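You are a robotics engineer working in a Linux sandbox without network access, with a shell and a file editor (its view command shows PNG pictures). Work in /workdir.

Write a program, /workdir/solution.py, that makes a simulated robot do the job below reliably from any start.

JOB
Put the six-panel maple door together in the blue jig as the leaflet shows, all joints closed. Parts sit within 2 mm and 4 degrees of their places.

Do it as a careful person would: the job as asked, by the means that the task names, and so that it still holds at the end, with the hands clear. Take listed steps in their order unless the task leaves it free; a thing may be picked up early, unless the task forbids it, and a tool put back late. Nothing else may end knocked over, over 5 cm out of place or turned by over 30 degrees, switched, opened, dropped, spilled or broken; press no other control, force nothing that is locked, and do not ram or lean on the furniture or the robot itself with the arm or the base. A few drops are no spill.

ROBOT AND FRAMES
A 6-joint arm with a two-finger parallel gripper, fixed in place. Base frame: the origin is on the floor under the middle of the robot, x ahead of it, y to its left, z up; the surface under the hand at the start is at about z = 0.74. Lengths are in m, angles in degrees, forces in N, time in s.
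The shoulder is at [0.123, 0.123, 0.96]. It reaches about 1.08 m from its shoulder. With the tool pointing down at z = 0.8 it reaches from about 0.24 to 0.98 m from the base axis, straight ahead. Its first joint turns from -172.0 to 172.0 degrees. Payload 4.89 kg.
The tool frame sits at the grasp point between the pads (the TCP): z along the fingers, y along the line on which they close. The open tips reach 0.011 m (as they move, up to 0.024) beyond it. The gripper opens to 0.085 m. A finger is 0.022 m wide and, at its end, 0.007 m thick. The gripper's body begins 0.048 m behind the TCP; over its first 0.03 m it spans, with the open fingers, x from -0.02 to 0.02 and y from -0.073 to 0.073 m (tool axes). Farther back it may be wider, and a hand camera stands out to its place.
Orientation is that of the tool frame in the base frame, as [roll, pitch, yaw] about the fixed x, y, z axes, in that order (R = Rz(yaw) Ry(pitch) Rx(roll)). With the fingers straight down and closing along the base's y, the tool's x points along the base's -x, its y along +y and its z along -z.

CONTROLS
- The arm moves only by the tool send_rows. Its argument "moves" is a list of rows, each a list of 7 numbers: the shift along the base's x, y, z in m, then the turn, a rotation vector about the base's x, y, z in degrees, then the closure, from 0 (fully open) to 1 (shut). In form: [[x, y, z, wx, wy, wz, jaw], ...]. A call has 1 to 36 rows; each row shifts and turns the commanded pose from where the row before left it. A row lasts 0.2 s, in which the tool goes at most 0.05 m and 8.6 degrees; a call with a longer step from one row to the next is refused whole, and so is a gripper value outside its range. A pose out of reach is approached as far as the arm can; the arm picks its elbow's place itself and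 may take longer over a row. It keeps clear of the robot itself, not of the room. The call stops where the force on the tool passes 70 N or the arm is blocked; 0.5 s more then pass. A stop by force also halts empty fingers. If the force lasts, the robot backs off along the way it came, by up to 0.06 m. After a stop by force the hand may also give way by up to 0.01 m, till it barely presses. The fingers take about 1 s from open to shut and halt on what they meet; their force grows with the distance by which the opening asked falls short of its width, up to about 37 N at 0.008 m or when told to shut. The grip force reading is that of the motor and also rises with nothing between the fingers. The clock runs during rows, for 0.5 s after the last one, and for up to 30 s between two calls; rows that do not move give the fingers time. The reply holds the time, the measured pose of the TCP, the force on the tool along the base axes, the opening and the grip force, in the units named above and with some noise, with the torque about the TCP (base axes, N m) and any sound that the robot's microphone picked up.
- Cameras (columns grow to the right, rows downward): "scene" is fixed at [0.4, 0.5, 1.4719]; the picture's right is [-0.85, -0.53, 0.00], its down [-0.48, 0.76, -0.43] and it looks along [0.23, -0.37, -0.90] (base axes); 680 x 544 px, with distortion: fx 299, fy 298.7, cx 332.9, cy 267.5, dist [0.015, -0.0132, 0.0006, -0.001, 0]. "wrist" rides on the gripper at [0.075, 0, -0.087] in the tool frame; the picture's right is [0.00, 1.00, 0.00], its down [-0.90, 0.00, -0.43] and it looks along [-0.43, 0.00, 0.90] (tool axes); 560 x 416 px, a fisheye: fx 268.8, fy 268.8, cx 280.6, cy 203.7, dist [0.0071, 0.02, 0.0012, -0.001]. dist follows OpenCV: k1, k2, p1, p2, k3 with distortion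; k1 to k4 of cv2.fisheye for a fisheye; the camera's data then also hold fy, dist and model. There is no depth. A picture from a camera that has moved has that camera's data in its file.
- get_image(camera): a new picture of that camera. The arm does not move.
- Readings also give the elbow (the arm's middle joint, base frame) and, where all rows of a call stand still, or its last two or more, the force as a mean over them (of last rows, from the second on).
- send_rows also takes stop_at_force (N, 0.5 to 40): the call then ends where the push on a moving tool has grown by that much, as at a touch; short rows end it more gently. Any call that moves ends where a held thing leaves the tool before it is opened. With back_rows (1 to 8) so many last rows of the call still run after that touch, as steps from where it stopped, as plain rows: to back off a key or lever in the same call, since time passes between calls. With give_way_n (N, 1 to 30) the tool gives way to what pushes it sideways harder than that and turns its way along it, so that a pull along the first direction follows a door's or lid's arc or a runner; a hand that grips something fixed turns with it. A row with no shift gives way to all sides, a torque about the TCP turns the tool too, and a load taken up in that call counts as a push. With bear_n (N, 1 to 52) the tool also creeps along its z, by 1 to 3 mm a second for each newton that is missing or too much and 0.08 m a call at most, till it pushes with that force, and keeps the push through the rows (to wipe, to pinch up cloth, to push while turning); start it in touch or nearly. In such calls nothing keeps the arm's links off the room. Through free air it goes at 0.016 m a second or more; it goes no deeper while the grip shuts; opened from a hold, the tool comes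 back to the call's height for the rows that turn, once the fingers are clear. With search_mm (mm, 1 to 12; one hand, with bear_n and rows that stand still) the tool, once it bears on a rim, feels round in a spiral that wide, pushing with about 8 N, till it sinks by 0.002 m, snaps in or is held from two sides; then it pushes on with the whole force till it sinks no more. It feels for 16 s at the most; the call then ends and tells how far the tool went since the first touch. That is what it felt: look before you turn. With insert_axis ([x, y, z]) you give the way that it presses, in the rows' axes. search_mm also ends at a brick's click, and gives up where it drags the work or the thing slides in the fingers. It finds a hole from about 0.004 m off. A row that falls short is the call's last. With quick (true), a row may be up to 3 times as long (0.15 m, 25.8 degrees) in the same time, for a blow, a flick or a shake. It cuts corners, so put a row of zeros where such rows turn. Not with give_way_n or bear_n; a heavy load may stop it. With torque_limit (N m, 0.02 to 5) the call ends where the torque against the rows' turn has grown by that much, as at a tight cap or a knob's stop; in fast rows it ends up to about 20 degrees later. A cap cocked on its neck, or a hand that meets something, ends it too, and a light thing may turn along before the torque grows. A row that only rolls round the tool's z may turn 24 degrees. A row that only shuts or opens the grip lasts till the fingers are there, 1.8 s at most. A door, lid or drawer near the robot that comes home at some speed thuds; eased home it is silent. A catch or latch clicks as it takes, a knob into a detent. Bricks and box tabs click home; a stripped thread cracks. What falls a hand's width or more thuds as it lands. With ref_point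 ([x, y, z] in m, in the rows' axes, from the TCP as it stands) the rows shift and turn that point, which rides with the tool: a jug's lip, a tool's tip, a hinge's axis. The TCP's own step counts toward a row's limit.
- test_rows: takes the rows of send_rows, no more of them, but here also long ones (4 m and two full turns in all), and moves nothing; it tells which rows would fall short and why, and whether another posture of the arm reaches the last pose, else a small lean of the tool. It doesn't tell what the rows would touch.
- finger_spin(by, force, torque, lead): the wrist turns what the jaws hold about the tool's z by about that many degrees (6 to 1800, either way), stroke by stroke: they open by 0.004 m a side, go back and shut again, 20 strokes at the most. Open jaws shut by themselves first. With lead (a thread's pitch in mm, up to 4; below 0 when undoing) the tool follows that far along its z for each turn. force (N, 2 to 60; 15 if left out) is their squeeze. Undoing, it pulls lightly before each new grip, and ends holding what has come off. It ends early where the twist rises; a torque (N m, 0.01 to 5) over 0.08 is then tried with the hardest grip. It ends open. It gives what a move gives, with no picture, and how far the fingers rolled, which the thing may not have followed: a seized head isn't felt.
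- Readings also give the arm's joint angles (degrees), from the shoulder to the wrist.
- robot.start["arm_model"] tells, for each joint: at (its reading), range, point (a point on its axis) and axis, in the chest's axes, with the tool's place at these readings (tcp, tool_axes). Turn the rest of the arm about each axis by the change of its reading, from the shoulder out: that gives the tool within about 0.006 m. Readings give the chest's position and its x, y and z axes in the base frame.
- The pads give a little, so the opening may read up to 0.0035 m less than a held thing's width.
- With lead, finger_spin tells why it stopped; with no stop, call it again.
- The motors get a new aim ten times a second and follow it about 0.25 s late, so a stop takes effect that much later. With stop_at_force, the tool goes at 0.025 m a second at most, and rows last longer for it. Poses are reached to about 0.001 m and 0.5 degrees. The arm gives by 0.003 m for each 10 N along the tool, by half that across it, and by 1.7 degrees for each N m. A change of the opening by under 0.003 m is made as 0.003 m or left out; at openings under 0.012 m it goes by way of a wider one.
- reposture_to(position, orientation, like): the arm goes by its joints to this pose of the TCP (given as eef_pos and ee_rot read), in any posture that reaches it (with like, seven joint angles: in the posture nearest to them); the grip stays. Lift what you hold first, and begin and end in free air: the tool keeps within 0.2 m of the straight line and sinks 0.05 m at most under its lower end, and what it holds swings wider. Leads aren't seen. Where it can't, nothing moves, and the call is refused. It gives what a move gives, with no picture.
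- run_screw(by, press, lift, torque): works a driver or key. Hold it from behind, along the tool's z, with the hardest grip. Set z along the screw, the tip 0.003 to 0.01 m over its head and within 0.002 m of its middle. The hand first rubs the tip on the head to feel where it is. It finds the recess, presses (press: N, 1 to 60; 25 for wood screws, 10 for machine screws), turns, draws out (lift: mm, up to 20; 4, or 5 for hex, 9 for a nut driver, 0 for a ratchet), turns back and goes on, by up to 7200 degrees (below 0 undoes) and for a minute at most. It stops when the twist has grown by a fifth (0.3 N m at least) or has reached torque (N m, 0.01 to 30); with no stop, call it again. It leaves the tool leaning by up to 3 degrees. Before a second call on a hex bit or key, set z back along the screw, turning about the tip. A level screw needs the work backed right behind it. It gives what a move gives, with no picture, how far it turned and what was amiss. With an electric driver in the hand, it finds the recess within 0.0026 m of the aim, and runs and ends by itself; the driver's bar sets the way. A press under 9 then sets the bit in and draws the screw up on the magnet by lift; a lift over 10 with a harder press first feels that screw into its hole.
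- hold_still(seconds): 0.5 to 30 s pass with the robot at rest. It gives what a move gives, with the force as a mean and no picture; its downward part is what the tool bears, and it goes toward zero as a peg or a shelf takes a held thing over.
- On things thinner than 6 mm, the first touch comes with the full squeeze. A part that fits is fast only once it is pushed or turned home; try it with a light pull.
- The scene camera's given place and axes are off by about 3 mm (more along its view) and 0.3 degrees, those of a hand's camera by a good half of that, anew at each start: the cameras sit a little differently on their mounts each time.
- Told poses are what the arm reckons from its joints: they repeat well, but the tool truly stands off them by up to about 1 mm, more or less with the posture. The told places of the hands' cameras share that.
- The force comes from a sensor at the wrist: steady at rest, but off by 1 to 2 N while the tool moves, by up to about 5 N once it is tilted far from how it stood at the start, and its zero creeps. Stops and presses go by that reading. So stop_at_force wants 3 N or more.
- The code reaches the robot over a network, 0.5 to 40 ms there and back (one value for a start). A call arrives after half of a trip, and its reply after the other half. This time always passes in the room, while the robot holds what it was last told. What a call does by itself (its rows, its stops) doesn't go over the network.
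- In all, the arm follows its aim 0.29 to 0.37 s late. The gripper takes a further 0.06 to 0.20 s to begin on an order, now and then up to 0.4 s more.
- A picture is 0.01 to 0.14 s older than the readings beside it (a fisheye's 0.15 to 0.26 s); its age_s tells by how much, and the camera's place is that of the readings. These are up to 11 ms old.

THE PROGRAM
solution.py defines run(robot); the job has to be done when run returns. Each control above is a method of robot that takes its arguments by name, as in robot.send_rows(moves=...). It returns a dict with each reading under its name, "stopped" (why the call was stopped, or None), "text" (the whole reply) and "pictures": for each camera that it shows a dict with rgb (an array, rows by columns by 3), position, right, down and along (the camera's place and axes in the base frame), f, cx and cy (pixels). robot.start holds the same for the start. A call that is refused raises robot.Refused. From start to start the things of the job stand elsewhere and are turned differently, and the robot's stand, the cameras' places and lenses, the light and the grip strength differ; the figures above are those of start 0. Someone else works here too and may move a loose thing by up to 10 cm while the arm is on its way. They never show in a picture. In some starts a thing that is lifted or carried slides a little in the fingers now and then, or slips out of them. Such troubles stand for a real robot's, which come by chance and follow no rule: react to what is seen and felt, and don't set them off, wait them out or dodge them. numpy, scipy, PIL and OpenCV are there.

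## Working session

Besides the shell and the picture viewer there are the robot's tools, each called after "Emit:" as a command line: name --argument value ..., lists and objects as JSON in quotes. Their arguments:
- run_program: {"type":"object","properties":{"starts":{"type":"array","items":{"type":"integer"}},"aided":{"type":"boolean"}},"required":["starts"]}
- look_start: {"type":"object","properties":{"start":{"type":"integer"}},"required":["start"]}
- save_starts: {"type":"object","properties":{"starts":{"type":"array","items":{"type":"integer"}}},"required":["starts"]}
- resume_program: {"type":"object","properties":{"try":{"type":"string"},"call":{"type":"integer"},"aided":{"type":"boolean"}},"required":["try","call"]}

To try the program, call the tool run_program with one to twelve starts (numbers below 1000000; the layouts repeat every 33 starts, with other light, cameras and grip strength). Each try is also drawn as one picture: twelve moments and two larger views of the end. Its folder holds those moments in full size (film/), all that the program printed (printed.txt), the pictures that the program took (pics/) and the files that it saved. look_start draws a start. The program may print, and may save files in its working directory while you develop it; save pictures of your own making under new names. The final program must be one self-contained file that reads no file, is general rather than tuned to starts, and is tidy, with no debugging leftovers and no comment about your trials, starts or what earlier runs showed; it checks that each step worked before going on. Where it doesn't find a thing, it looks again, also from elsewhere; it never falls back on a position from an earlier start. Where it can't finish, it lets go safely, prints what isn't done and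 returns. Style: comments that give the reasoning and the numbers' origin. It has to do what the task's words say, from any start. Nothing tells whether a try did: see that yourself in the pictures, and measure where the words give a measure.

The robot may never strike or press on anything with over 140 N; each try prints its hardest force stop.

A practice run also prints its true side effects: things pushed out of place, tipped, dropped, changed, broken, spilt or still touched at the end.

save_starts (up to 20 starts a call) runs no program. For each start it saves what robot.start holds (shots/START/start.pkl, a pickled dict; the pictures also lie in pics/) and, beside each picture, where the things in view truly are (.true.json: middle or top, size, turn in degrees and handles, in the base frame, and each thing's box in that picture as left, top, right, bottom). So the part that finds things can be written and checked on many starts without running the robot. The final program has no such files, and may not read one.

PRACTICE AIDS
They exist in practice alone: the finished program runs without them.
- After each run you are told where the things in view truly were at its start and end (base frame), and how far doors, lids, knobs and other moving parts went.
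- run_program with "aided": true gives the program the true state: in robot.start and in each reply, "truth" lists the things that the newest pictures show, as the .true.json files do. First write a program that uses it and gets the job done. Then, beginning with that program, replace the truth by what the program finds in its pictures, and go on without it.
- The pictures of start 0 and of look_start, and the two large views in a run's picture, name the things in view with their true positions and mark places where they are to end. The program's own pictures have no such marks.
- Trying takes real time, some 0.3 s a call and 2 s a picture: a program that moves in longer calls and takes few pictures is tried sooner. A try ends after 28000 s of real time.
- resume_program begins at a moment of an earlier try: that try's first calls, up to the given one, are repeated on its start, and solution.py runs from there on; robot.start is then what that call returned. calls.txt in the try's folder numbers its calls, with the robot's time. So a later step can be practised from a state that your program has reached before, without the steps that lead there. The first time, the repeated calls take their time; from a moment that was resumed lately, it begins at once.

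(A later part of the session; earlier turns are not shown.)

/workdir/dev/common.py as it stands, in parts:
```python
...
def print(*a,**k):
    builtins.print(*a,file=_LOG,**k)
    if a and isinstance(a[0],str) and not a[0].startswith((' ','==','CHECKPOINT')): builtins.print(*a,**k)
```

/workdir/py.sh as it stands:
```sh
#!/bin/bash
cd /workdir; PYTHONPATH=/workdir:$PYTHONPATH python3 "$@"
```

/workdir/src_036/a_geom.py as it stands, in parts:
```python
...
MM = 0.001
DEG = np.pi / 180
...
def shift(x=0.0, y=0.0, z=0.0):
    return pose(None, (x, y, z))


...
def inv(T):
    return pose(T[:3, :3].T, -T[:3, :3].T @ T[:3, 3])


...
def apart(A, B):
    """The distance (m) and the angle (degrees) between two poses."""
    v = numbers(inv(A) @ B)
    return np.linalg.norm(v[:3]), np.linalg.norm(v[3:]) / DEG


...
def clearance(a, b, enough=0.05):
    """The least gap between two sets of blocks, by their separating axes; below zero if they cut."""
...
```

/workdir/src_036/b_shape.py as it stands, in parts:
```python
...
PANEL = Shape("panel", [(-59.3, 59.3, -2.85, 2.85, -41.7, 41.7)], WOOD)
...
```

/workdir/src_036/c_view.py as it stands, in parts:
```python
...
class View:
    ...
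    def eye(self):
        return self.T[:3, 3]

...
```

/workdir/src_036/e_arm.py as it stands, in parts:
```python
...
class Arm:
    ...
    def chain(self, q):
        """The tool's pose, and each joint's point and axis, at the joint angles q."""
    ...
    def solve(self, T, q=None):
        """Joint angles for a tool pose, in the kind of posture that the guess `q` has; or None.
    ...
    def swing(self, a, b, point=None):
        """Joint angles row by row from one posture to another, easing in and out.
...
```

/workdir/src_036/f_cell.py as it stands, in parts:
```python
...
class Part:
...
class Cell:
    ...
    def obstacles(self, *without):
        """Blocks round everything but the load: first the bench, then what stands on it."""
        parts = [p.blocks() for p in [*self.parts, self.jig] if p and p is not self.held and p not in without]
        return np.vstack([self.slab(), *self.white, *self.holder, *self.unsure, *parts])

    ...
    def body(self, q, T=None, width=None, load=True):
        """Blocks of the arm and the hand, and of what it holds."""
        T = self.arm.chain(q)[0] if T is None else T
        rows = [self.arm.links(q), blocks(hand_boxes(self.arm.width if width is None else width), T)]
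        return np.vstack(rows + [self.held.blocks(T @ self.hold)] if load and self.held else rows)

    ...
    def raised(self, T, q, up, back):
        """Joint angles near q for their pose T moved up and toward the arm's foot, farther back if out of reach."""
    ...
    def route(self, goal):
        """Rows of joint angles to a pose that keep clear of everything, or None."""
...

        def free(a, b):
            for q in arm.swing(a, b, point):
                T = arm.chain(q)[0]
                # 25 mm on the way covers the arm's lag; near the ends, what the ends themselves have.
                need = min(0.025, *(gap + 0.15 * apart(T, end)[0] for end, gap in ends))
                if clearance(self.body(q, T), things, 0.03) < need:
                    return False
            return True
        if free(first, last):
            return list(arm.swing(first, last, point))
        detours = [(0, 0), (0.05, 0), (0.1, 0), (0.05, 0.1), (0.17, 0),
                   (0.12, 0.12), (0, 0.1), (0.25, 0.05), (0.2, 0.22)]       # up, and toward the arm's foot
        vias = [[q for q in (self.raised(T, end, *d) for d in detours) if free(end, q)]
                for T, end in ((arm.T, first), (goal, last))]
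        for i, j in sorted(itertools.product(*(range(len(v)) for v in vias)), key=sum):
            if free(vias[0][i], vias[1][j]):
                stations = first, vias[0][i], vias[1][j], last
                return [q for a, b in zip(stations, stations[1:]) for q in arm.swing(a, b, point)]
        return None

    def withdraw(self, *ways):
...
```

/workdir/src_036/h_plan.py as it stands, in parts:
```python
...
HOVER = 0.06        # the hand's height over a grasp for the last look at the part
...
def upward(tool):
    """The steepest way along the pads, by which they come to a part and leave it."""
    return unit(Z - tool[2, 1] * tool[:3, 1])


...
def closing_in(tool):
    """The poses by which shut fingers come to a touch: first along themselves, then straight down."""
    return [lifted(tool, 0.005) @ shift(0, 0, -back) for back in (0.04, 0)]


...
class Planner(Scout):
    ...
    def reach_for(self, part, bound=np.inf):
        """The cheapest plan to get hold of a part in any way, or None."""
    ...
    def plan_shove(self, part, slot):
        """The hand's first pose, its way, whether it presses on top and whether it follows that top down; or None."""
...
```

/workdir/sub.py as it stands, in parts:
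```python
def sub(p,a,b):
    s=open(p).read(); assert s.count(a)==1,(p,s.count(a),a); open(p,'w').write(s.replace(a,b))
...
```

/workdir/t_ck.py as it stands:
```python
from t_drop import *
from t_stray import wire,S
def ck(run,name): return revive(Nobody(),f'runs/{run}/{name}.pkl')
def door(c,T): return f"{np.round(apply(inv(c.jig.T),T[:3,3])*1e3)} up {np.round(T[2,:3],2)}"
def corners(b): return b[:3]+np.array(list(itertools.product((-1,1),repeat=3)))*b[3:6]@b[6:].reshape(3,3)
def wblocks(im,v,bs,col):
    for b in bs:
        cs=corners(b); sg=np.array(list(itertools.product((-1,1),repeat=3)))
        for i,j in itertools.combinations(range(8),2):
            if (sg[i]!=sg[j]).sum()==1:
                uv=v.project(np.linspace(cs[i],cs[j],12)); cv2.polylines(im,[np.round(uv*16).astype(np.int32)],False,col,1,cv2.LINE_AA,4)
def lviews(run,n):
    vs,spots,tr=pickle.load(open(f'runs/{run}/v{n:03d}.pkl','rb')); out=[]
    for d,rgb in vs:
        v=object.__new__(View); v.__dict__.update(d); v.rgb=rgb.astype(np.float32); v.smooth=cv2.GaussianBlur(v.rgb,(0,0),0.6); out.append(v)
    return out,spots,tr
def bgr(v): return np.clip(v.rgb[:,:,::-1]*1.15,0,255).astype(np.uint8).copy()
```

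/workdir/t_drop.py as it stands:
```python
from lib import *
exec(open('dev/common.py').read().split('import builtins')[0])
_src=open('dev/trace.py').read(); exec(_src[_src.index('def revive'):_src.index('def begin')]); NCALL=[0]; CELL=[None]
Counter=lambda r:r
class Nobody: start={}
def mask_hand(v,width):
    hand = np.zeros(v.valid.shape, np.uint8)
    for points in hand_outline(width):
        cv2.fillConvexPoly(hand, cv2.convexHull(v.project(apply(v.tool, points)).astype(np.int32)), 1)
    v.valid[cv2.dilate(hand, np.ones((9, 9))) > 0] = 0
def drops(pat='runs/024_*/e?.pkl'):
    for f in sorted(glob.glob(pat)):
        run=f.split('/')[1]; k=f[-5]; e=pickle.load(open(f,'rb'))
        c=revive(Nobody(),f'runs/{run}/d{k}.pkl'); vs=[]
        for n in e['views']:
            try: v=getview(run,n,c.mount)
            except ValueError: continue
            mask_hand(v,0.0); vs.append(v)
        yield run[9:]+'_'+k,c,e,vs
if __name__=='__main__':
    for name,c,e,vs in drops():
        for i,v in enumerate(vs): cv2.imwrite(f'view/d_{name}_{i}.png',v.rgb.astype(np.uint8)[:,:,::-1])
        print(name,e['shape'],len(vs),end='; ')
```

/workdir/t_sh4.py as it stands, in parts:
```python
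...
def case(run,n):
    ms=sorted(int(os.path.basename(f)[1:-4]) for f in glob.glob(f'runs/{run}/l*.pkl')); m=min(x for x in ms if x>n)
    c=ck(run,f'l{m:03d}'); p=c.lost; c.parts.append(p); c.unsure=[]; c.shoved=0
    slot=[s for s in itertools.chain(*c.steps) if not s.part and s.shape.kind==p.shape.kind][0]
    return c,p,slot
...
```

```bash
cd /workdir && cat > t_rt.py <<'EOF'
from t_ck import *
def dbg(c,goal):
    arm,things=c.arm,c.obstacles()
    first,last=c.raised(arm.T,arm.q,0,0),arm.solve(goal)
    print('first',np.round(first/DEG),'last',None if last is None else np.round(last/DEG), door(c,arm.T), door(c,goal), np.round((inv(c.jig.T)@goal)[:3,:3].T,2).tolist())
    print('gaps',clearance(c.body(first),things),clearance(c.body(last),things))
    for d in [(0.01,0),(0.02,0),(0.05,0),(0.1,0),(0.05,0.1),(0.17,0),(0.12,0.12),(0,0.1),(0,0.02),(0,0.05),(0.25,0.05)]:
        q=c.raised(goal,last,*d); print(d,[round(clearance(c.body(qq),things)*1e3,1) for qq in arm.swing(last,q)])
    print('route',c.route(goal) is not None)
def add(c,xyz,R=np.eye(4)):
    p=Part(PANEL,c.jig.T@shift(*np.array(xyz)*MM)@R,False,True); c.parts.append(p); c.unsure=[]; return p
if __name__=='__main__':
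  for run,n,xyz in (('036_start232',283,(76,20,52)),('036_start237',265,(-76,24,53))):
    c=ck(run,f'l{n}'); p=add(c,xyz)
    plan=c.reach_for(p); c.arm.width=plan.opening
    g=p.T@plan.grip; dbg(c,shift(*upward(g)*HOVER)@g)
  from t_sh4 import case
  c,p,slot=case('036_start231',411); c.arm.width=0; r=c.plan_shove(p,slot); dbg(c,closing_in(r[0])[0])
EOF
./py.sh t_rt.py
```

```text
first [ 15.  46.  40.  79. 103. 118.] last [ 15.  38.  78. 123. 105. -74.] [124.   9. 295.] up [-0.26 -0.   -0.97] [117.  38. 153.] up [ 0.21 -0.17 -0.96] [[-0.98, 0.04, 0.21], [-0.0, 0.98, -0.17], [-0.22, -0.17, -0.96]]
gaps 0.03885565275931056 0.005685054849672935
(0.01, 0) [np.float64(5.7)]
(0.02, 0) [np.float64(5.7)]
(0.05, 0) [np.float64(5.9), np.float64(5.8)]
(0.1, 0) [np.float64(6.0), np.float64(6.4), np.float64(6.1), np.float64(15.9)]
(0.05, 0.1) [np.float64(0.2), np.float64(21.2), 50.0, 50.0]
(0.17, 0) [np.float64(6.2), np.float64(7.2), np.float64(7.7), np.float64(25.2), 50.0, 50.0]
(0.12, 0.12) [np.float64(2.7), np.float64(9.0), np.float64(34.7), 50.0, 50.0, 50.0]
(0, 0.1) [np.float64(0.2), np.float64(14.1), np.float64(46.7), 50.0]
(0, 0.02) [np.float64(2.2)]
(0, 0.05) [np.float64(3.8), np.float64(16.2)]
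(0.25, 0.05) [np.float64(5.6), np.float64(5.2), np.float64(4.4), np.float64(9.9), np.float64(26.5), 50.0, 50.0, 50.0, 50.0, 50.0]
route False
first [  1.  15. 109. 137. 112.  57.] last [ -0.  20. 110. 140. 102.  90.] [-40.  47. 218.] up [-0.43 -0.   -0.9 ] [-20.  42. 154.] up [-0.21  0.17 -0.96] [[0.98, -0.04, -0.21], [-0.0, -0.98, 0.17], [-0.22, -0.17, -0.96]]
gaps 0.00965987713126254 0.01423326890319513
(0.01, 0) [np.float64(14.2)]
(0.02, 0) [np.float64(14.2)]
(0.05, 0) [np.float64(14.2), np.float64(14.3)]
(0.1, 0) [np.float64(14.2), np.float64(14.2), np.float64(14.3), np.float64(24.4)]
(0.05, 0.1) [np.float64(11.7), np.float64(29.5), 50.0, 50.0]
(0.17, 0) [np.float64(14.2), np.float64(14.2), np.float64(14.3), np.float64(24.4), np.float64(37.9), 50.0, 50.0]
(0.12, 0.12) [np.float64(13.1), np.float64(10.3), np.float64(29.9), 50.0, 50.0, 50.0, 50.0]
(0, 0.1) [np.float64(11.7), np.float64(22.9), 50.0, 50.0]
(0, 0.02) [np.float64(11.6)]
(0, 0.05) [np.float64(12.5), np.float64(23.7)]
(0.25, 0.05) [np.float64(14.0), np.float64(13.4), np.float64(12.7), np.float64(11.6), np.float64(28.4), 50.0, 50.0, 50.0, 50.0, 50.0]
route True
first [-15.  37.  80. 130. 111.  57.] last [-26.  42.  87. 140.  73. -55.] [-297.  -61.  190.] up [-0.42 -0.   -0.91] [-293.  -68.   80.] up [-0.34  0.   -0.94] [[-0.47, 0.81, -0.34], [0.87, 0.5, 0.0], [0.17, -0.3, -0.94]]
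gaps 0.014451585624569413 0.011785402743931472
(0.01, 0) [np.float64(11.8)]
(0.02, 0) [np.float64(11.8)]
(0.05, 0) [np.float64(12.2), np.float64(11.8)]
(0.1, 0) [np.float64(12.7), np.float64(13.6), np.float64(12.8), np.float64(11.8)]
(0.05, 0.1) [np.float64(3.0), np.float64(-5.2), np.float64(4.2), np.float64(11.5)]
(0.17, 0) [np.float64(13.3), np.float64(15.9), np.float64(17.2), np.float64(28.1), np.float64(43.7), 50.0]
(0.12, 0.12) [np.float64(8.6), np.float64(-0.3), np.float64(-8.1), np.float64(10.7), np.float64(17.7), np.float64(26.2), np.float64(31.4)]
(0, 0.1) [np.float64(2.8), np.float64(-5.0), np.float64(4.2), np.float64(10.9)]
(0, 0.02) [np.float64(-1.3)]
(0, 0.05) [np.float64(-3.9), np.float64(-4.9)]
(0.25, 0.05) [np.float64(12.2), np.float64(12.8), np.float64(12.4), np.float64(16.1), np.float64(35.6), 50.0, 50.0, 50.0, 50.0]
route False
```

```bash
cd /workdir && cat > /tmp/p1.py <<'EOF'
from sub import *
p='src/f_cell.py'
sub(p,'''        def free(a, b):
            for q in arm.swing(a, b, point):
                T = arm.chain(q)[0]
                # 25 mm on the way covers the arm's lag; near the ends, what the ends themselves have.
                need = min(0.025, *(gap + 0.15 * apart(T, end)[0] for end, gap in ends))
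''','''        def free(a, b, tight=None):
            for q in arm.swing(a, b, point):
                T = arm.chain(q)[0]
                # 25 mm on the way covers the arm's lag; near the ends, what the ends themselves have.
                need = min(0.025, *(gap + 0.15 * apart(T, end)[0] * (end is not tight) for end, gap in ends))
''')
sub(p,'''        vias = [[q for q in (self.raised(T, end, *d) for d in detours) if free(end, q)]
                for T, end in ((arm.T, first), (goal, last))]
        for i, j in sorted(itertools.product(*(range(len(v)) for v in vias)), key=sum):
            if free(vias[0][i], vias[1][j]):
                stations = first, vias[0][i], vias[1][j], last
                return [q for a, b in zip(stations, stations[1:]) for q in arm.swing(a, b, point)]
        return None
''','''        for hugging in (False, True):       # beside the door, the hand may have to rise some way with no more room
            vias = [[q for q in (self.raised(T, end, *d) for d in detours) if free(end, q, T if hugging else None)]
                    for T, end in ((arm.T, first), (goal, last))]
            for i, j in sorted(itertools.product(*(range(len(v)) for v in vias)), key=sum):
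                if free(vias[0][i], vias[1][j]):
                    stations = first, vias[0][i], vias[1][j], last
                    return [q for a, b in zip(stations, stations[1:]) for q in arm.swing(a, b, point)]
        return None
''')
EOF
./py.sh /tmp/p1.py && python3 build.py e5 && ./py.sh t_rt.py | grep route; cat lib.py | head -20
```

```text
2432 lines
route True
route True
route True
import glob,sys,json,os,time,pickle
exec(''.join(open(p).read() for p in sorted(glob.glob('/workdir/src/[a-y]_*.py'))))
from tools import load
np.set_printoptions(precision=3,suppress=True,linewidth=160)
class Fake:
    def __init__(s,n=0): s.start=pickle.load(open(f'/workdir/shots/{n}/start.pkl','rb'))
import re
def picfile(run,n):
    calls=[int(l.split()[0]) for l in open(f'runs/{run}/calls.txt') if 'get_image' in l and l[0].isdigit()]
    files=sorted(glob.glob(f'runs/{run}/pics/*.png'),key=lambda f:int(os.path.basename(f).split('_')[0]))
    return files[calls.index(n)-len(calls)]
def getview(run,n,mount=None):
    v=View(load(picfile(run,n)))
    if mount is not None: v.T=v.told@mount
    v.tool=v.told@inv(CAMERA); return v
def truth(run,n):
    for l in open(f'runs/{run}/trace.txt'):
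        if f'[{n}] TRUTH' in l: return json.loads(l.split('TRUTH')[1])
def mount(run):
    l=[l for l in open(f'runs/{run}/trace.txt') if 'mount' in l][0]
```

Emit:
run_program --starts '[264,265,266,267,269,270,271,274,275,276,278,279]' --aided true

```text
start 264: the program ran to its end; ended at 1049 s after 578 calls; force stops 0; side effects: none; picture: runs/037_start264/film.png
truly, at the start (base frame, m): maple stile middle [0.65, 0.19, 0.762], turned -87.0 degrees; maple stile middle [0.52, 0.194, 0.762], turned -92.0 degrees; end rail middle [0.508, 0.56, 0.749], turned 3.0 degrees; middle rail middle [0.626, 0.596, 0.749], turned 2.0 degrees; middle rail middle [0.702, 0.578, 0.749], turned 0.0 degrees; end rail middle [0.774, 0.563, 0.749], turned -2.0 degrees; door panel middle [0.533, -0.215, 0.79], turned -90.0 degrees; door panel middle [0.573, -0.215, 0.79], turned -90.0 degrees; door panel middle [0.613, -0.216, 0.79], turned -90.0 degrees; door panel middle [0.653, -0.216, 0.79], turned -90.0 degrees; door panel middle [0.693, -0.216, 0.79], turned -90.0 degrees; door panel middle [0.733, -0.216, 0.79], turned -90.0 degrees; maple muntin middle [0.937, -0.147, 0.755], turned -32.0 degrees; maple muntin middle [0.588, -0.344, 0.755], turned 2.0 degrees; maple muntin middle [0.761, -0.356, 0.755], turned 37.0 degrees; panel holder middle [0.633, -0.216, 0.752], turned -90.0 degrees
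truly, at the end (base frame, m): maple stile middle [0.74, 0.149, 0.774], turned -90.0 degrees; maple stile middle [0.74, 0.149, 0.979], turned -90.0 degrees; end rail middle [0.74, 0.367, 0.877], turned -90.0 degrees; middle rail middle [0.74, 0.222, 0.877], turned 90.0 degrees; middle rail middle [0.74, 0.077, 0.877], turned 90.0 degrees; end rail middle [0.74, -0.068, 0.877], turned 90.0 degrees; door panel middle [0.74, 0.295, 0.924], turned -90.0 degrees; door panel middle [0.74, 0.15, 0.924], turned -90.0 degrees; door panel middle [0.74, 0.004, 0.924], turned -90.0 degrees; door panel middle [0.74, 0.294, 0.829], turned -90.0 degrees; door panel middle [0.74, 0.15, 0.829], turned -90.0 degrees; door panel middle [0.74, 0.004, 0.829], turned -90.0 degrees; maple muntin middle [0.74, 0.004, 0.876], turned -90.0 degrees; maple muntin middle [0.74, 0.294, 0.876], turned -90.0 degrees; maple muntin middle [0.74, 0.149, 0.876], turned 90.0 degrees
DONE

start 265: the program ran to its end; ended at 1098 s after 582 calls; force stops 0; side effects: none; picture: runs/037_start265/film.png
truly, at the start (base frame, m): maple stile middle [0.656, 0.145, 0.762], turned 95.0 degrees; maple stile middle [0.556, 0.14, 0.762], turned -88.0 degrees; end rail middle [0.585, 0.595, 0.749], turned -8.0 degrees; middle rail middle [0.675, 0.593, 0.749], turned -2.0 degrees; middle rail middle [0.745, 0.565, 0.749], turned 0.0 degrees; end rail middle [0.826, 0.596, 0.749], turned -12.0 degrees; door panel middle [0.576, -0.2, 0.79], turned -101.0 degrees; door panel middle [0.615, -0.208, 0.79], turned -101.0 degrees; door panel middle [0.654, -0.215, 0.79], turned -101.0 degrees; door panel middle [0.693, -0.223, 0.79], turned -101.0 degrees; door panel middle [0.733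, -0.23, 0.79], turned -101.0 degrees; door panel middle [0.772, -0.238, 0.79], turned -101.0 degrees; maple muntin middle [0.976, 0.016, 0.755], turned 66.0 degrees; maple muntin middle [0.65, -0.379, 0.755], turned -124.0 degrees; maple muntin middle [0.939, -0.284, 0.755], turned 130.0 degrees; panel holder middle [0.674, -0.219, 0.752], turned -101.0 degrees
truly, at the end (base frame, m): maple stile middle [0.79, 0.15, 0.774], turned 90.0 degrees; maple stile middle [0.79, 0.15, 0.979], turned -90.0 degrees; end rail middle [0.79, 0.367, 0.877], turned -90.0 degrees; middle rail middle [0.79, 0.222, 0.877], turned 90.0 degrees; middle rail middle [0.79, 0.077, 0.877], turned 90.0 degrees; end rail middle [0.79, -0.067, 0.877], turned 90.0 degrees; door panel middle [0.79, 0.294, 0.924], turned -90.0 degrees; door panel middle [0.79, 0.149, 0.924], turned -90.0 degrees; door panel middle [0.79, 0.005, 0.924], turned -90.0 degrees; door panel middle [0.79, 0.295, 0.829], turned -90.0 degrees; door panel middle [0.79, 0.15, 0.829], turned -90.0 degrees; door panel middle [0.79, 0.005, 0.829], turned -90.0 degrees; maple muntin middle [0.79, 0.005, 0.876], turned 90.0 degrees; maple muntin middle [0.79, 0.295, 0.876], turned -90.0 degrees; maple muntin middle [0.79, 0.15, 0.876], turned -90.0 degrees
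a muntin is not where it was; trying again
DONE

start 266: the program ran to its end; ended at 1330 s after 650 calls; force stops 0; side effects: none; picture: runs/037_start266/film.png
truly, at the start (base frame, m): maple stile middle [0.653, 0.191, 0.762], turned -91.0 degrees; maple stile middle [0.559, 0.229, 0.762], turned -86.0 degrees; end rail middle [0.556, 0.701, 0.749], turned 4.0 degrees; middle rail middle [0.646, 0.65, 0.749], turned 10.0 degrees; middle rail middle [0.75, 0.648, 0.749], turned 5.0 degrees; end rail middle [0.847, 0.685, 0.749], turned -9.0 degrees; door panel middle [0.565, -0.12, 0.79], turned -98.0 degrees; door panel middle [0.605, -0.125, 0.79], turned -98.0 degrees; door panel middle [0.645, -0.13, 0.79], turned -98.0 degrees; door panel middle [0.684, -0.135, 0.79], turned -98.0 degrees; door panel middle [0.724, -0.141, 0.79], turned -98.0 degrees; door panel middle [0.763, -0.146, 0.79], turned -98.0 degrees; maple muntin middle [0.625, -0.294, 0.755], turned 59.0 degrees; maple muntin middle [0.846, -0.251, 0.755], turned 171.0 degrees; maple muntin middle [1.074, 0.141, 0.755], turned 150.0 degrees
truly, at the end (base frame, m): maple stile middle [0.79, 0.25, 0.774], turned -90.0 degrees; maple stile middle [0.79, 0.25, 0.979], turned -90.0 degrees; end rail middle [0.791, 0.468, 0.877], turned -90.0 degrees; middle rail middle [0.791, 0.323, 0.877], turned 90.0 degrees; middle rail middle [0.791, 0.178, 0.877], turned 90.0 degrees; end rail middle [0.79, 0.033, 0.877], turned 90.0 degrees; door panel middle [0.79, 0.396, 0.924], turned -90.0 degrees; door panel middle [0.791, 0.251, 0.924], turned -90.0 degrees; door panel middle [0.79, 0.105, 0.924], turned -90.0 degrees; door panel middle [0.79, 0.395, 0.829],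 turned -90.0 degrees; door panel middle [0.79, 0.251, 0.829], turned -90.0 degrees; door panel middle [0.79, 0.105, 0.829], turned -90.0 degrees; maple muntin middle [0.79, 0.396, 0.876], turned 90.0 degrees; maple muntin middle [0.79, 0.25, 0.876], turned 90.0 degrees; maple muntin middle [0.791, 0.105, 0.876], turned -90.0 degrees
a muntin is not where it was; trying again
the part has slipped out of the fingers; trying again
the part has slipped out of the fingers; trying again
the part has slipped out of the fingers; trying again
DONE

start 267: the program ran to its end; ended at 1300 s after 644 calls; force stops 0; side effects: none; picture: runs/037_start267/film.png
truly, at the start (base frame, m): maple stile middle [0.671, 0.239, 0.762], turned -90.0 degrees; maple stile middle [0.605, 0.302, 0.762], turned -83.0 degrees; end rail middle [0.585, 0.704, 0.749], turned -11.0 degrees; middle rail middle [0.672, 0.665, 0.749], turned 2.0 degrees; middle rail middle [0.742, 0.687, 0.749], turned -4.0 degrees; end rail middle [0.838, 0.656, 0.749], turned 14.0 degrees; door panel middle [0.607, -0.078, 0.79], turned -103.0 degrees; door panel middle [0.646, -0.087, 0.79], turned -103.0 degrees; door panel middle [0.685, -0.096, 0.79], turned -103.0 degrees; door panel middle [0.724, -0.105, 0.79], turned -103.0 degrees; door panel middle [0.763, -0.114, 0.79], turned -103.0 degrees; door panel middle [0.802, -0.123, 0.79], turned -103.0 degrees; maple muntin middle [0.997, 0.129, 0.755], turned -14.0 degrees; maple muntin middle [0.583, -0.286, 0.755], turned 136.0 degrees; maple muntin middle [0.819, -0.298, 0.755], turned 49.0 degrees
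truly, at the end (base frame, m): maple stile middle [0.79, 0.25, 0.774], turned -90.0 degrees; maple stile middle [0.79, 0.25, 0.979], turned -90.0 degrees; end rail middle [0.79, 0.032, 0.877], turned 90.0 degrees; middle rail middle [0.79, 0.322, 0.877], turned 90.0 degrees; middle rail middle [0.79, 0.177, 0.877], turned 90.0 degrees; end rail middle [0.79, 0.467, 0.877], turned -90.0 degrees; door panel middle [0.79, 0.395, 0.924], turned -90.0 degrees; door panel middle [0.79, 0.25, 0.924], turned -90.0 degrees; door panel middle [0.79, 0.105, 0.924], turned -90.0 degrees; door panel middle [0.79, 0.395, 0.829], turned -90.0 degrees; door panel middle [0.79, 0.249, 0.829], turned -90.0 degrees; door panel middle [0.79, 0.105, 0.829], turned 90.0 degrees; maple muntin middle [0.79, 0.105, 0.876], turned -90.0 degrees; maple muntin middle [0.79, 0.394, 0.876], turned 90.0 degrees; maple muntin middle [0.79, 0.249, 0.876], turned 90.0 degrees
the part has slipped out of the fingers; trying again
DONE

start 269: the program ran to its end; ended at 1087 s after 595 calls; force stops 0; side effects: none; picture: runs/037_start269/film.png
truly, at the start (base frame, m): maple stile middle [0.655, 0.277, 0.762], turned 90.0 degrees; maple stile middle [0.587, 0.24, 0.762], turned -82.0 degrees; end rail middle [0.584, 0.685, 0.749], turned 5.0 degrees; middle rail middle [0.672, 0.647, 0.749], turned -7.0 degrees; middle rail middle [0.762, 0.669, 0.749], turned -5.0 degrees; end rail middle [0.85, 0.69, 0.749], turned -5.0 degrees; door panel middle [0.565, -0.113, 0.79], turned -87.0 degrees; door panel middle [0.605, -0.11, 0.79], turned -87.0 degrees; door panel middle [0.645, -0.108, 0.79], turned -87.0 degrees; door panel middle [0.685, -0.106, 0.79], turned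 -87.0 degrees; door panel middle [0.725, -0.103, 0.79], turned -87.0 degrees; door panel middle [0.765, -0.101, 0.79], turned -87.0 degrees; maple muntin middle [0.94, 0.063, 0.755], turned 155.0 degrees; maple muntin middle [0.615, -0.245, 0.755], turned -103.0 degrees; maple muntin middle [0.829, -0.29, 0.755], turned 134.0 degrees; panel holder middle [0.665, -0.107, 0.752], turned -87.0 degrees
truly, at the end (base frame, m): maple stile middle [0.79, 0.249, 0.774], turned 90.0 degrees; maple stile middle [0.791, 0.249, 0.979], turned -90.0 degrees; end rail middle [0.791, 0.467, 0.877], turned -90.0 degrees; middle rail middle [0.791, 0.322, 0.877], turned 90.0 degrees; middle rail middle [0.79, 0.177, 0.877], turned 90.0 degrees; end rail middle [0.79, 0.032, 0.877], turned 89.0 degrees; door panel middle [0.791, 0.393, 0.924], turned -90.0 degrees; door panel middle [0.79, 0.248, 0.924], turned -90.0 degrees; door panel middle [0.791, 0.104, 0.924], turned -90.0 degrees; door panel middle [0.791, 0.394, 0.829], turned -90.0 degrees; door panel middle [0.79, 0.249, 0.829], turned -90.0 degrees; door panel middle [0.79, 0.104, 0.829], turned -90.0 degrees; maple muntin middle [0.791, 0.104, 0.876], turned 90.0 degrees; maple muntin middle [0.79, 0.394, 0.876], turned -90.0 degrees; maple muntin middle [0.791, 0.249, 0.876], turned 90.0 degrees
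a muntin has been moved; trying again
DONE

start 270: the program ran to its end; ended at 1120 s after 637 calls; force stops 0; side effects: none; picture: runs/037_start270/film.png
truly, at the start (base frame, m): maple stile middle [0.576, 0.148, 0.762], turned 79.0 degrees; maple stile middle [0.445, 0.119, 0.762], turned -88.0 degrees; end rail middle [0.474, 0.512, 0.749], turned 2.0 degrees; middle rail middle [0.568, 0.53, 0.749], turned 2.0 degrees; middle rail middle [0.641, 0.507, 0.749], turned 2.0 degrees; end rail middle [0.723, 0.546, 0.749], turned -10.0 degrees; door panel middle [0.516, -0.21, 0.79], turned -118.0 degrees; door panel middle [0.551, -0.229, 0.79], turned -118.0 degrees; door panel middle [0.586, -0.248, 0.79], turned -118.0 degrees; door panel middle [0.622, -0.267, 0.79], turned -118.0 degrees; door panel middle [0.657, -0.286, 0.79], turned -118.0 degrees; door panel middle [0.692, -0.304, 0.79], turned -118.0 degrees; maple muntin middle [0.889, -0.095, 0.755], turned 75.0 degrees; maple muntin middle [0.923, -0.228, 0.755], turned -179.0 degrees; maple muntin middle [0.794, -0.432, 0.755], turned 164.0 degrees
truly, at the end (base frame, m): maple stile middle [0.69, 0.1, 0.774], turned 90.0 degrees; maple stile middle [0.69, 0.1, 0.979], turned -90.0 degrees; end rail middle [0.69, 0.318, 0.877], turned -90.0 degrees; middle rail middle [0.69, 0.173, 0.877], turned -90.0 degrees; middle rail middle [0.69, 0.028, 0.877], turned 90.0 degrees; end rail middle [0.69, -0.117, 0.877], turned 90.0 degrees; door panel middle [0.69, 0.245, 0.924], turned -90.0 degrees; door panel middle [0.689, 0.1, 0.924], turned -90.0 degrees; door panel middle [0.69, -0.045, 0.924], turned -90.0 degrees; door panel middle [0.69, 0.245, 0.829],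 turned -90.0 degrees; door panel middle [0.69, 0.1, 0.829], turned -90.0 degrees; door panel middle [0.69, -0.044, 0.829], turned -90.0 degrees; maple muntin middle [0.69, 0.245, 0.876], turned 90.0 degrees; maple muntin middle [0.69, -0.045, 0.876], turned -90.0 degrees; maple muntin middle [0.69, 0.1, 0.876], turned 90.0 degrees
DONE

start 271: the program ran to its end; ended at 1074 s after 586 calls; force stops 0; side effects: none; picture: runs/037_start271/film.png
truly, at the start (base frame, m): maple stile middle [0.598, 0.185, 0.762], turned -86.0 degrees; maple stile middle [0.523, 0.199, 0.762], turned -96.0 degrees; end rail middle [0.517, 0.641, 0.749], turned -6.0 degrees; middle rail middle [0.616, 0.603, 0.749], turned -10.0 degrees; middle rail middle [0.709, 0.602, 0.749], turned -4.0 degrees; end rail middle [0.79, 0.654, 0.749], turned 3.0 degrees; door panel middle [0.589, -0.217, 0.79], turned -89.0 degrees; door panel middle [0.629, -0.216, 0.79], turned -89.0 degrees; door panel middle [0.669, -0.215, 0.79], turned -89.0 degrees; door panel middle [0.709, -0.214, 0.79], turned -89.0 degrees; door panel middle [0.749, -0.213, 0.79], turned -89.0 degrees; door panel middle [0.789, -0.212, 0.79], turned -89.0 degrees; maple muntin middle [0.959, 0.058, 0.755], turned -23.0 degrees; maple muntin middle [0.836, -0.364, 0.755], turned -47.0 degrees; maple muntin middle [0.938, -0.099, 0.755], turned -151.0 degrees
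truly, at the end (base frame, m): maple stile middle [0.74, 0.199, 0.774], turned -90.0 degrees; maple stile middle [0.739, 0.199, 0.979], turned -90.0 degrees; end rail middle [0.74, 0.417, 0.877], turned -90.0 degrees; middle rail middle [0.739, 0.272, 0.877], turned 90.0 degrees; middle rail middle [0.74, 0.127, 0.877], turned 90.0 degrees; end rail middle [0.739, -0.018, 0.877], turned 90.0 degrees; door panel middle [0.74, 0.344, 0.924], turned -90.0 degrees; door panel middle [0.74, 0.199, 0.924], turned -90.0 degrees; door panel middle [0.739, 0.054, 0.924], turned -90.0 degrees; door panel middle [0.74, 0.344, 0.829], turned -90.0 degrees; door panel middle [0.74, 0.199, 0.829], turned -90.0 degrees; door panel middle [0.739, 0.055, 0.829], turned -90.0 degrees; maple muntin middle [0.74, 0.054, 0.876], turned -90.0 degrees; maple muntin middle [0.74, 0.344, 0.876], turned -90.0 degrees; maple muntin middle [0.74, 0.199, 0.876], turned -90.0 degrees
DONE

start 274: the program ran to its end; ended at 8206 s after 2462 calls; force stops 0; side effects: frame panel on the floor; picture: runs/037_start274/film.png
truly, at the start (base frame, m): maple stile middle [0.646, 0.227, 0.762], turned 84.0 degrees; maple stile middle [0.554, 0.212, 0.762], turned -96.0 degrees; end rail middle [0.525, 0.628, 0.749], turned -7.0 degrees; middle rail middle [0.61, 0.679, 0.749], turned -6.0 degrees; middle rail middle [0.685, 0.692, 0.749], turned -3.0 degrees; end rail middle [0.766, 0.707, 0.749], turned 1.0 degrees; door panel middle [0.544, -0.15, 0.79], turned -93.0 degrees; door panel middle [0.584, -0.152, 0.79], turned -93.0 degrees; door panel middle [0.624, -0.154, 0.79], turned -93.0 degrees; door panel middle [0.664, -0.156, 0.79], turned -93.0 degrees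; door panel middle [0.704, -0.157, 0.79], turned -93.0 degrees; door panel middle [0.744, -0.159, 0.79], turned -93.0 degrees; maple muntin middle [0.968, -0.037, 0.755], turned -168.0 degrees; maple muntin middle [0.581, -0.311, 0.755], turned 136.0 degrees; maple muntin middle [0.811, -0.286, 0.755], turned 31.0 degrees; panel holder middle [0.644, -0.155, 0.752], turned -93.0 degrees
truly, at the end (base frame, m): maple stile middle [0.74, 0.25, 0.774], turned 90.0 degrees; maple stile middle [0.554, 0.212, 0.762], turned -96.0 degrees; end rail middle [0.74, 0.468, 0.877], turned -90.0 degrees; middle rail middle [0.74, 0.323, 0.877], turned 90.0 degrees; middle rail middle [0.74, 0.178, 0.877], turned 90.0 degrees; end rail middle [0.74, 0.033, 0.877], turned 90.0 degrees; door panel middle [0.74, 0.251, 0.924], turned -90.0 degrees; door panel middle [0.74, 0.105, 0.924], turned -90.0 degrees; door panel middle [0.74, 0.396, 0.829], turned -90.0 degrees; door panel middle [0.74, 0.251, 0.829], turned -90.0 degrees; door panel middle [0.739, 0.106, 0.829], turned -90.0 degrees; maple muntin middle [0.74, 0.105, 0.876], turned -90.0 degrees; maple muntin middle [0.74, 0.396, 0.876], turned 90.0 degrees; maple muntin middle [0.74, 0.251, 0.876], turned 90.0 degrees; frame leaflet middle [0.975, 0.669, 0.873], turned -107.0 degrees
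the part has slipped out of the fingers; trying again
the part has slipped out of the fingers; trying again
the part has slipped out of the fingers; trying again
the part has slipped out of the fingers; trying again
the part has slipped out of the fingers; trying again
the part has slipped out of the fingers; trying again
no panel is to be seen; trying again
no panel is to be seen; trying again
the hand can't get at a panel; trying again
a panel is not where it was; trying again
the hand can't get at a panel; trying again
no panel is to be seen; trying again
the hand can't get at a panel; trying again
the hand can't get at a panel; trying again
no panel is to be seen; trying again
the hand can't get at a panel; trying again
FAILED Trouble("the hand can't get at a panel") at call 2461

start 275: the program ran to its end; ended at 1199 s after 617 calls; force stops 0; side effects: none; picture: runs/037_start275/film.png
truly, at the start (base frame, m): maple stile middle [0.682, 0.188, 0.762], turned -85.0 degrees; maple stile middle [0.584, 0.184, 0.762], turned -97.0 degrees; end rail middle [0.565, 0.62, 0.749], turned 2.0 degrees; middle rail middle [0.675, 0.612, 0.749], turned -3.0 degrees; middle rail middle [0.744, 0.6, 0.749], turned 1.0 degrees; end rail middle [0.823, 0.601, 0.749], turned -2.0 degrees; door panel middle [0.572, -0.224, 0.79], turned -79.0 degrees; door panel middle [0.611, -0.217, 0.79], turned -79.0 degrees; door panel middle [0.65, -0.209, 0.79], turned -79.0 degrees; door panel middle [0.69, -0.201, 0.79], turned -79.0 degrees; door panel middle [0.729, -0.193, 0.79], turned -79.0 degrees; door panel middle [0.768, -0.185, 0.79], turned -79.0 degrees; maple muntin middle [0.937, -0.152, 0.755], turned 87.0 degrees; maple muntin middle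 [0.71, -0.404, 0.755], turned 171.0 degrees; maple muntin middle [0.958, 0.122, 0.755], turned -83.0 degrees
truly, at the end (base frame, m): maple stile middle [0.79, 0.201, 0.774], turned -90.0 degrees; maple stile middle [0.791, 0.2, 0.979], turned -90.0 degrees; end rail middle [0.791, 0.418, 0.877], turned -90.0 degrees; middle rail middle [0.791, 0.273, 0.877], turned 90.0 degrees; middle rail middle [0.791, 0.128, 0.877], turned 90.0 degrees; end rail middle [0.791, -0.017, 0.877], turned 90.0 degrees; door panel middle [0.79, 0.346, 0.924], turned -90.0 degrees; door panel middle [0.791, 0.201, 0.924], turned -90.0 degrees; door panel middle [0.791, 0.055, 0.924], turned -90.0 degrees; door panel middle [0.79, 0.345, 0.829], turned -90.0 degrees; door panel middle [0.79, 0.201, 0.829], turned -90.0 degrees; door panel middle [0.79, 0.055, 0.829], turned -90.0 degrees; maple muntin middle [0.79, 0.2, 0.876], turned 90.0 degrees; maple muntin middle [0.79, 0.346, 0.876], turned 90.0 degrees; maple muntin middle [0.791, 0.056, 0.876], turned -90.0 degrees
a rail is not where it was; trying again
the part has slipped out of the fingers; trying again
DONE

start 276: the program ran to its end; ended at 1090 s after 602 calls; force stops 0; side effects: none; picture: runs/037_start276/film.png
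truly, at the start (base frame, m): maple stile middle [0.62, 0.199, 0.762], turned -86.0 degrees; maple stile middle [0.536, 0.197, 0.762], turned -86.0 degrees; end rail middle [0.536, 0.601, 0.749], turned 3.0 degrees; middle rail middle [0.614, 0.614, 0.749], turned -6.0 degrees; middle rail middle [0.709, 0.601, 0.749], turned -12.0 degrees; end rail middle [0.815, 0.638, 0.749], turned -12.0 degrees; door panel middle [0.511, -0.123, 0.79], turned -105.0 degrees; door panel middle [0.549, -0.133, 0.79], turned -105.0 degrees; door panel middle [0.588, -0.143, 0.79], turned -105.0 degrees; door panel middle [0.627, -0.153, 0.79], turned -105.0 degrees; door panel middle [0.665, -0.163, 0.79], turned -105.0 degrees; door panel middle [0.704, -0.174, 0.79], turned -105.0 degrees; maple muntin middle [0.917, -0.01, 0.755], turned 164.0 degrees; maple muntin middle [0.789, -0.304, 0.755], turned 55.0 degrees; maple muntin middle [0.656, -0.267, 0.755], turned 4.0 degrees; panel holder middle [0.607, -0.148, 0.752], turned -105.0 degrees
truly, at the end (base frame, m): maple stile middle [0.74, 0.2, 0.774], turned -90.0 degrees; maple stile middle [0.739, 0.2, 0.979], turned -90.0 degrees; end rail middle [0.739, 0.418, 0.877], turned -90.0 degrees; middle rail middle [0.739, 0.273, 0.877], turned 90.0 degrees; middle rail middle [0.739, 0.128, 0.877], turned 90.0 degrees; end rail middle [0.739, -0.017, 0.877], turned 90.0 degrees; door panel middle [0.739, 0.346, 0.924], turned -90.0 degrees; door panel middle [0.739, 0.201, 0.924], turned -90.0 degrees; door panel middle [0.739, 0.056, 0.924], turned -90.0 degrees; door panel middle [0.739, 0.346, 0.829], turned -90.0 degrees; door panel middle [0.739, 0.201, 0.829], turned -90.0 degrees; door panel middle [0.74,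 0.056, 0.829], turned -90.0 degrees; maple muntin middle [0.74, 0.201, 0.876], turned 90.0 degrees; maple muntin middle [0.739, 0.346, 0.876], turned 90.0 degrees; maple muntin middle [0.74, 0.055, 0.876], turned -90.0 degrees
DONE

start 278: the program ran to its end; ended at 1306 s after 695 calls; force stops 0; side effects: none; picture: runs/037_start278/film.png
truly, at the start (base frame, m): maple stile middle [0.68, 0.139, 0.762], turned 90.0 degrees; maple stile middle [0.585, 0.173, 0.762], turned -99.0 degrees; end rail middle [0.592, 0.581, 0.749], turned -3.0 degrees; middle rail middle [0.672, 0.502, 0.749], turned 1.0 degrees; middle rail middle [0.76, 0.582, 0.749], turned -1.0 degrees; end rail middle [0.858, 0.609, 0.749], turned -19.0 degrees; door panel middle [0.581, -0.221, 0.79], turned -107.0 degrees; door panel middle [0.619, -0.233, 0.79], turned -107.0 degrees; door panel middle [0.657, -0.245, 0.79], turned -107.0 degrees; door panel middle [0.696, -0.257, 0.79], turned -107.0 degrees; door panel middle [0.734, -0.268, 0.79], turned -107.0 degrees; door panel middle [0.772, -0.28, 0.79], turned -107.0 degrees; maple muntin middle [0.901, 0.102, 0.755], turned 30.0 degrees; maple muntin middle [0.727, -0.437, 0.755], turned -42.0 degrees; maple muntin middle [0.969, -0.196, 0.755], turned -104.0 degrees
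truly, at the end (base frame, m): maple stile middle [0.79, 0.149, 0.774], turned 90.0 degrees; maple stile middle [0.791, 0.15, 0.979], turned -90.0 degrees; end rail middle [0.79, 0.367, 0.877], turned -90.0 degrees; middle rail middle [0.791, 0.222, 0.877], turned 90.0 degrees; middle rail middle [0.791, 0.077, 0.877], turned 90.0 degrees; end rail middle [0.791, -0.068, 0.877], turned 90.0 degrees; door panel middle [0.791, 0.294, 0.924], turned -90.0 degrees; door panel middle [0.791, 0.149, 0.924], turned -90.0 degrees; door panel middle [0.791, 0.004, 0.924], turned -90.0 degrees; door panel middle [0.79, 0.294, 0.829], turned -90.0 degrees; door panel middle [0.79, 0.15, 0.829], turned -90.0 degrees; door panel middle [0.79, 0.004, 0.829], turned -90.0 degrees; maple muntin middle [0.791, 0.15, 0.876], turned 90.0 degrees; maple muntin middle [0.79, 0.294, 0.876], turned -90.0 degrees; maple muntin middle [0.79, 0.004, 0.876], turned 90.0 degrees
the part has slipped out of the fingers; trying again
the part has slipped out of the fingers; trying again
the part has slipped out of the fingers; trying again
DONE

start 279: the program ran to its end; ended at 1063 s after 567 calls; force stops 0; side effects: none; picture: runs/037_start279/film.png
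truly, at the start (base frame, m): maple stile middle [0.621, 0.202, 0.762], turned -95.0 degrees; maple stile middle [0.547, 0.183, 0.762], turned -89.0 degrees; end rail middle [0.534, 0.607, 0.749], turned 4.0 degrees; middle rail middle [0.62, 0.606, 0.749], turned -8.0 degrees; middle rail middle [0.697, 0.623, 0.749], turned 0.0 degrees; end rail middle [0.775, 0.627, 0.749], turned -8.0 degrees; door panel middle [0.494, -0.17, 0.79], turned -89.0 degrees; door panel middle [0.534, -0.17, 0.79], turned -89.0 degrees; door panel middle [0.574, -0.169, 0.79], turned -89.0 degrees; door panel middle [0.614, -0.169, 0.79], turned -89.0 degrees; door panel middle [0.654, -0.169, 0.79], turned -89.0 degrees; door panel middle [0.694, -0.168, 0.79], turned -89.0 degrees; maple muntin middle [0.704, -0.328, 0.755], turned -128.0 degrees; maple muntin middle [0.542, -0.352, 0.755], turned 129.0 degrees; maple muntin middle [0.864, -0.011, 0.755], turned 135.0 degrees
truly, at the end (base frame, m): maple stile middle [0.74, 0.2, 0.774], turned -90.0 degrees; maple stile middle [0.74, 0.2, 0.979], turned -90.0 degrees; end rail middle [0.74, 0.418, 0.877], turned -90.0 degrees; middle rail middle [0.74, 0.273, 0.877], turned 90.0 degrees; middle rail middle [0.74, 0.128, 0.877], turned 90.0 degrees; end rail middle [0.74, -0.017, 0.877], turned 90.0 degrees; door panel middle [0.74, 0.345, 0.924], turned -90.0 degrees; door panel middle [0.74, 0.2, 0.924], turned -90.0 degrees; door panel middle [0.74, 0.055, 0.924], turned -90.0 degrees; door panel middle [0.74, 0.345, 0.829], turned -90.0 degrees; door panel middle [0.74, 0.2, 0.829], turned -90.0 degrees; door panel middle [0.74, 0.056, 0.829], turned -90.0 degrees; maple muntin middle [0.74, 0.2, 0.876], turned -90.0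 degrees; maple muntin middle [0.74, 0.345, 0.876], turned 90.0 degrees; maple muntin middle [0.74, 0.055, 0.876], turned -90.0 degrees
a rail is not where it was; trying again
DONE
```

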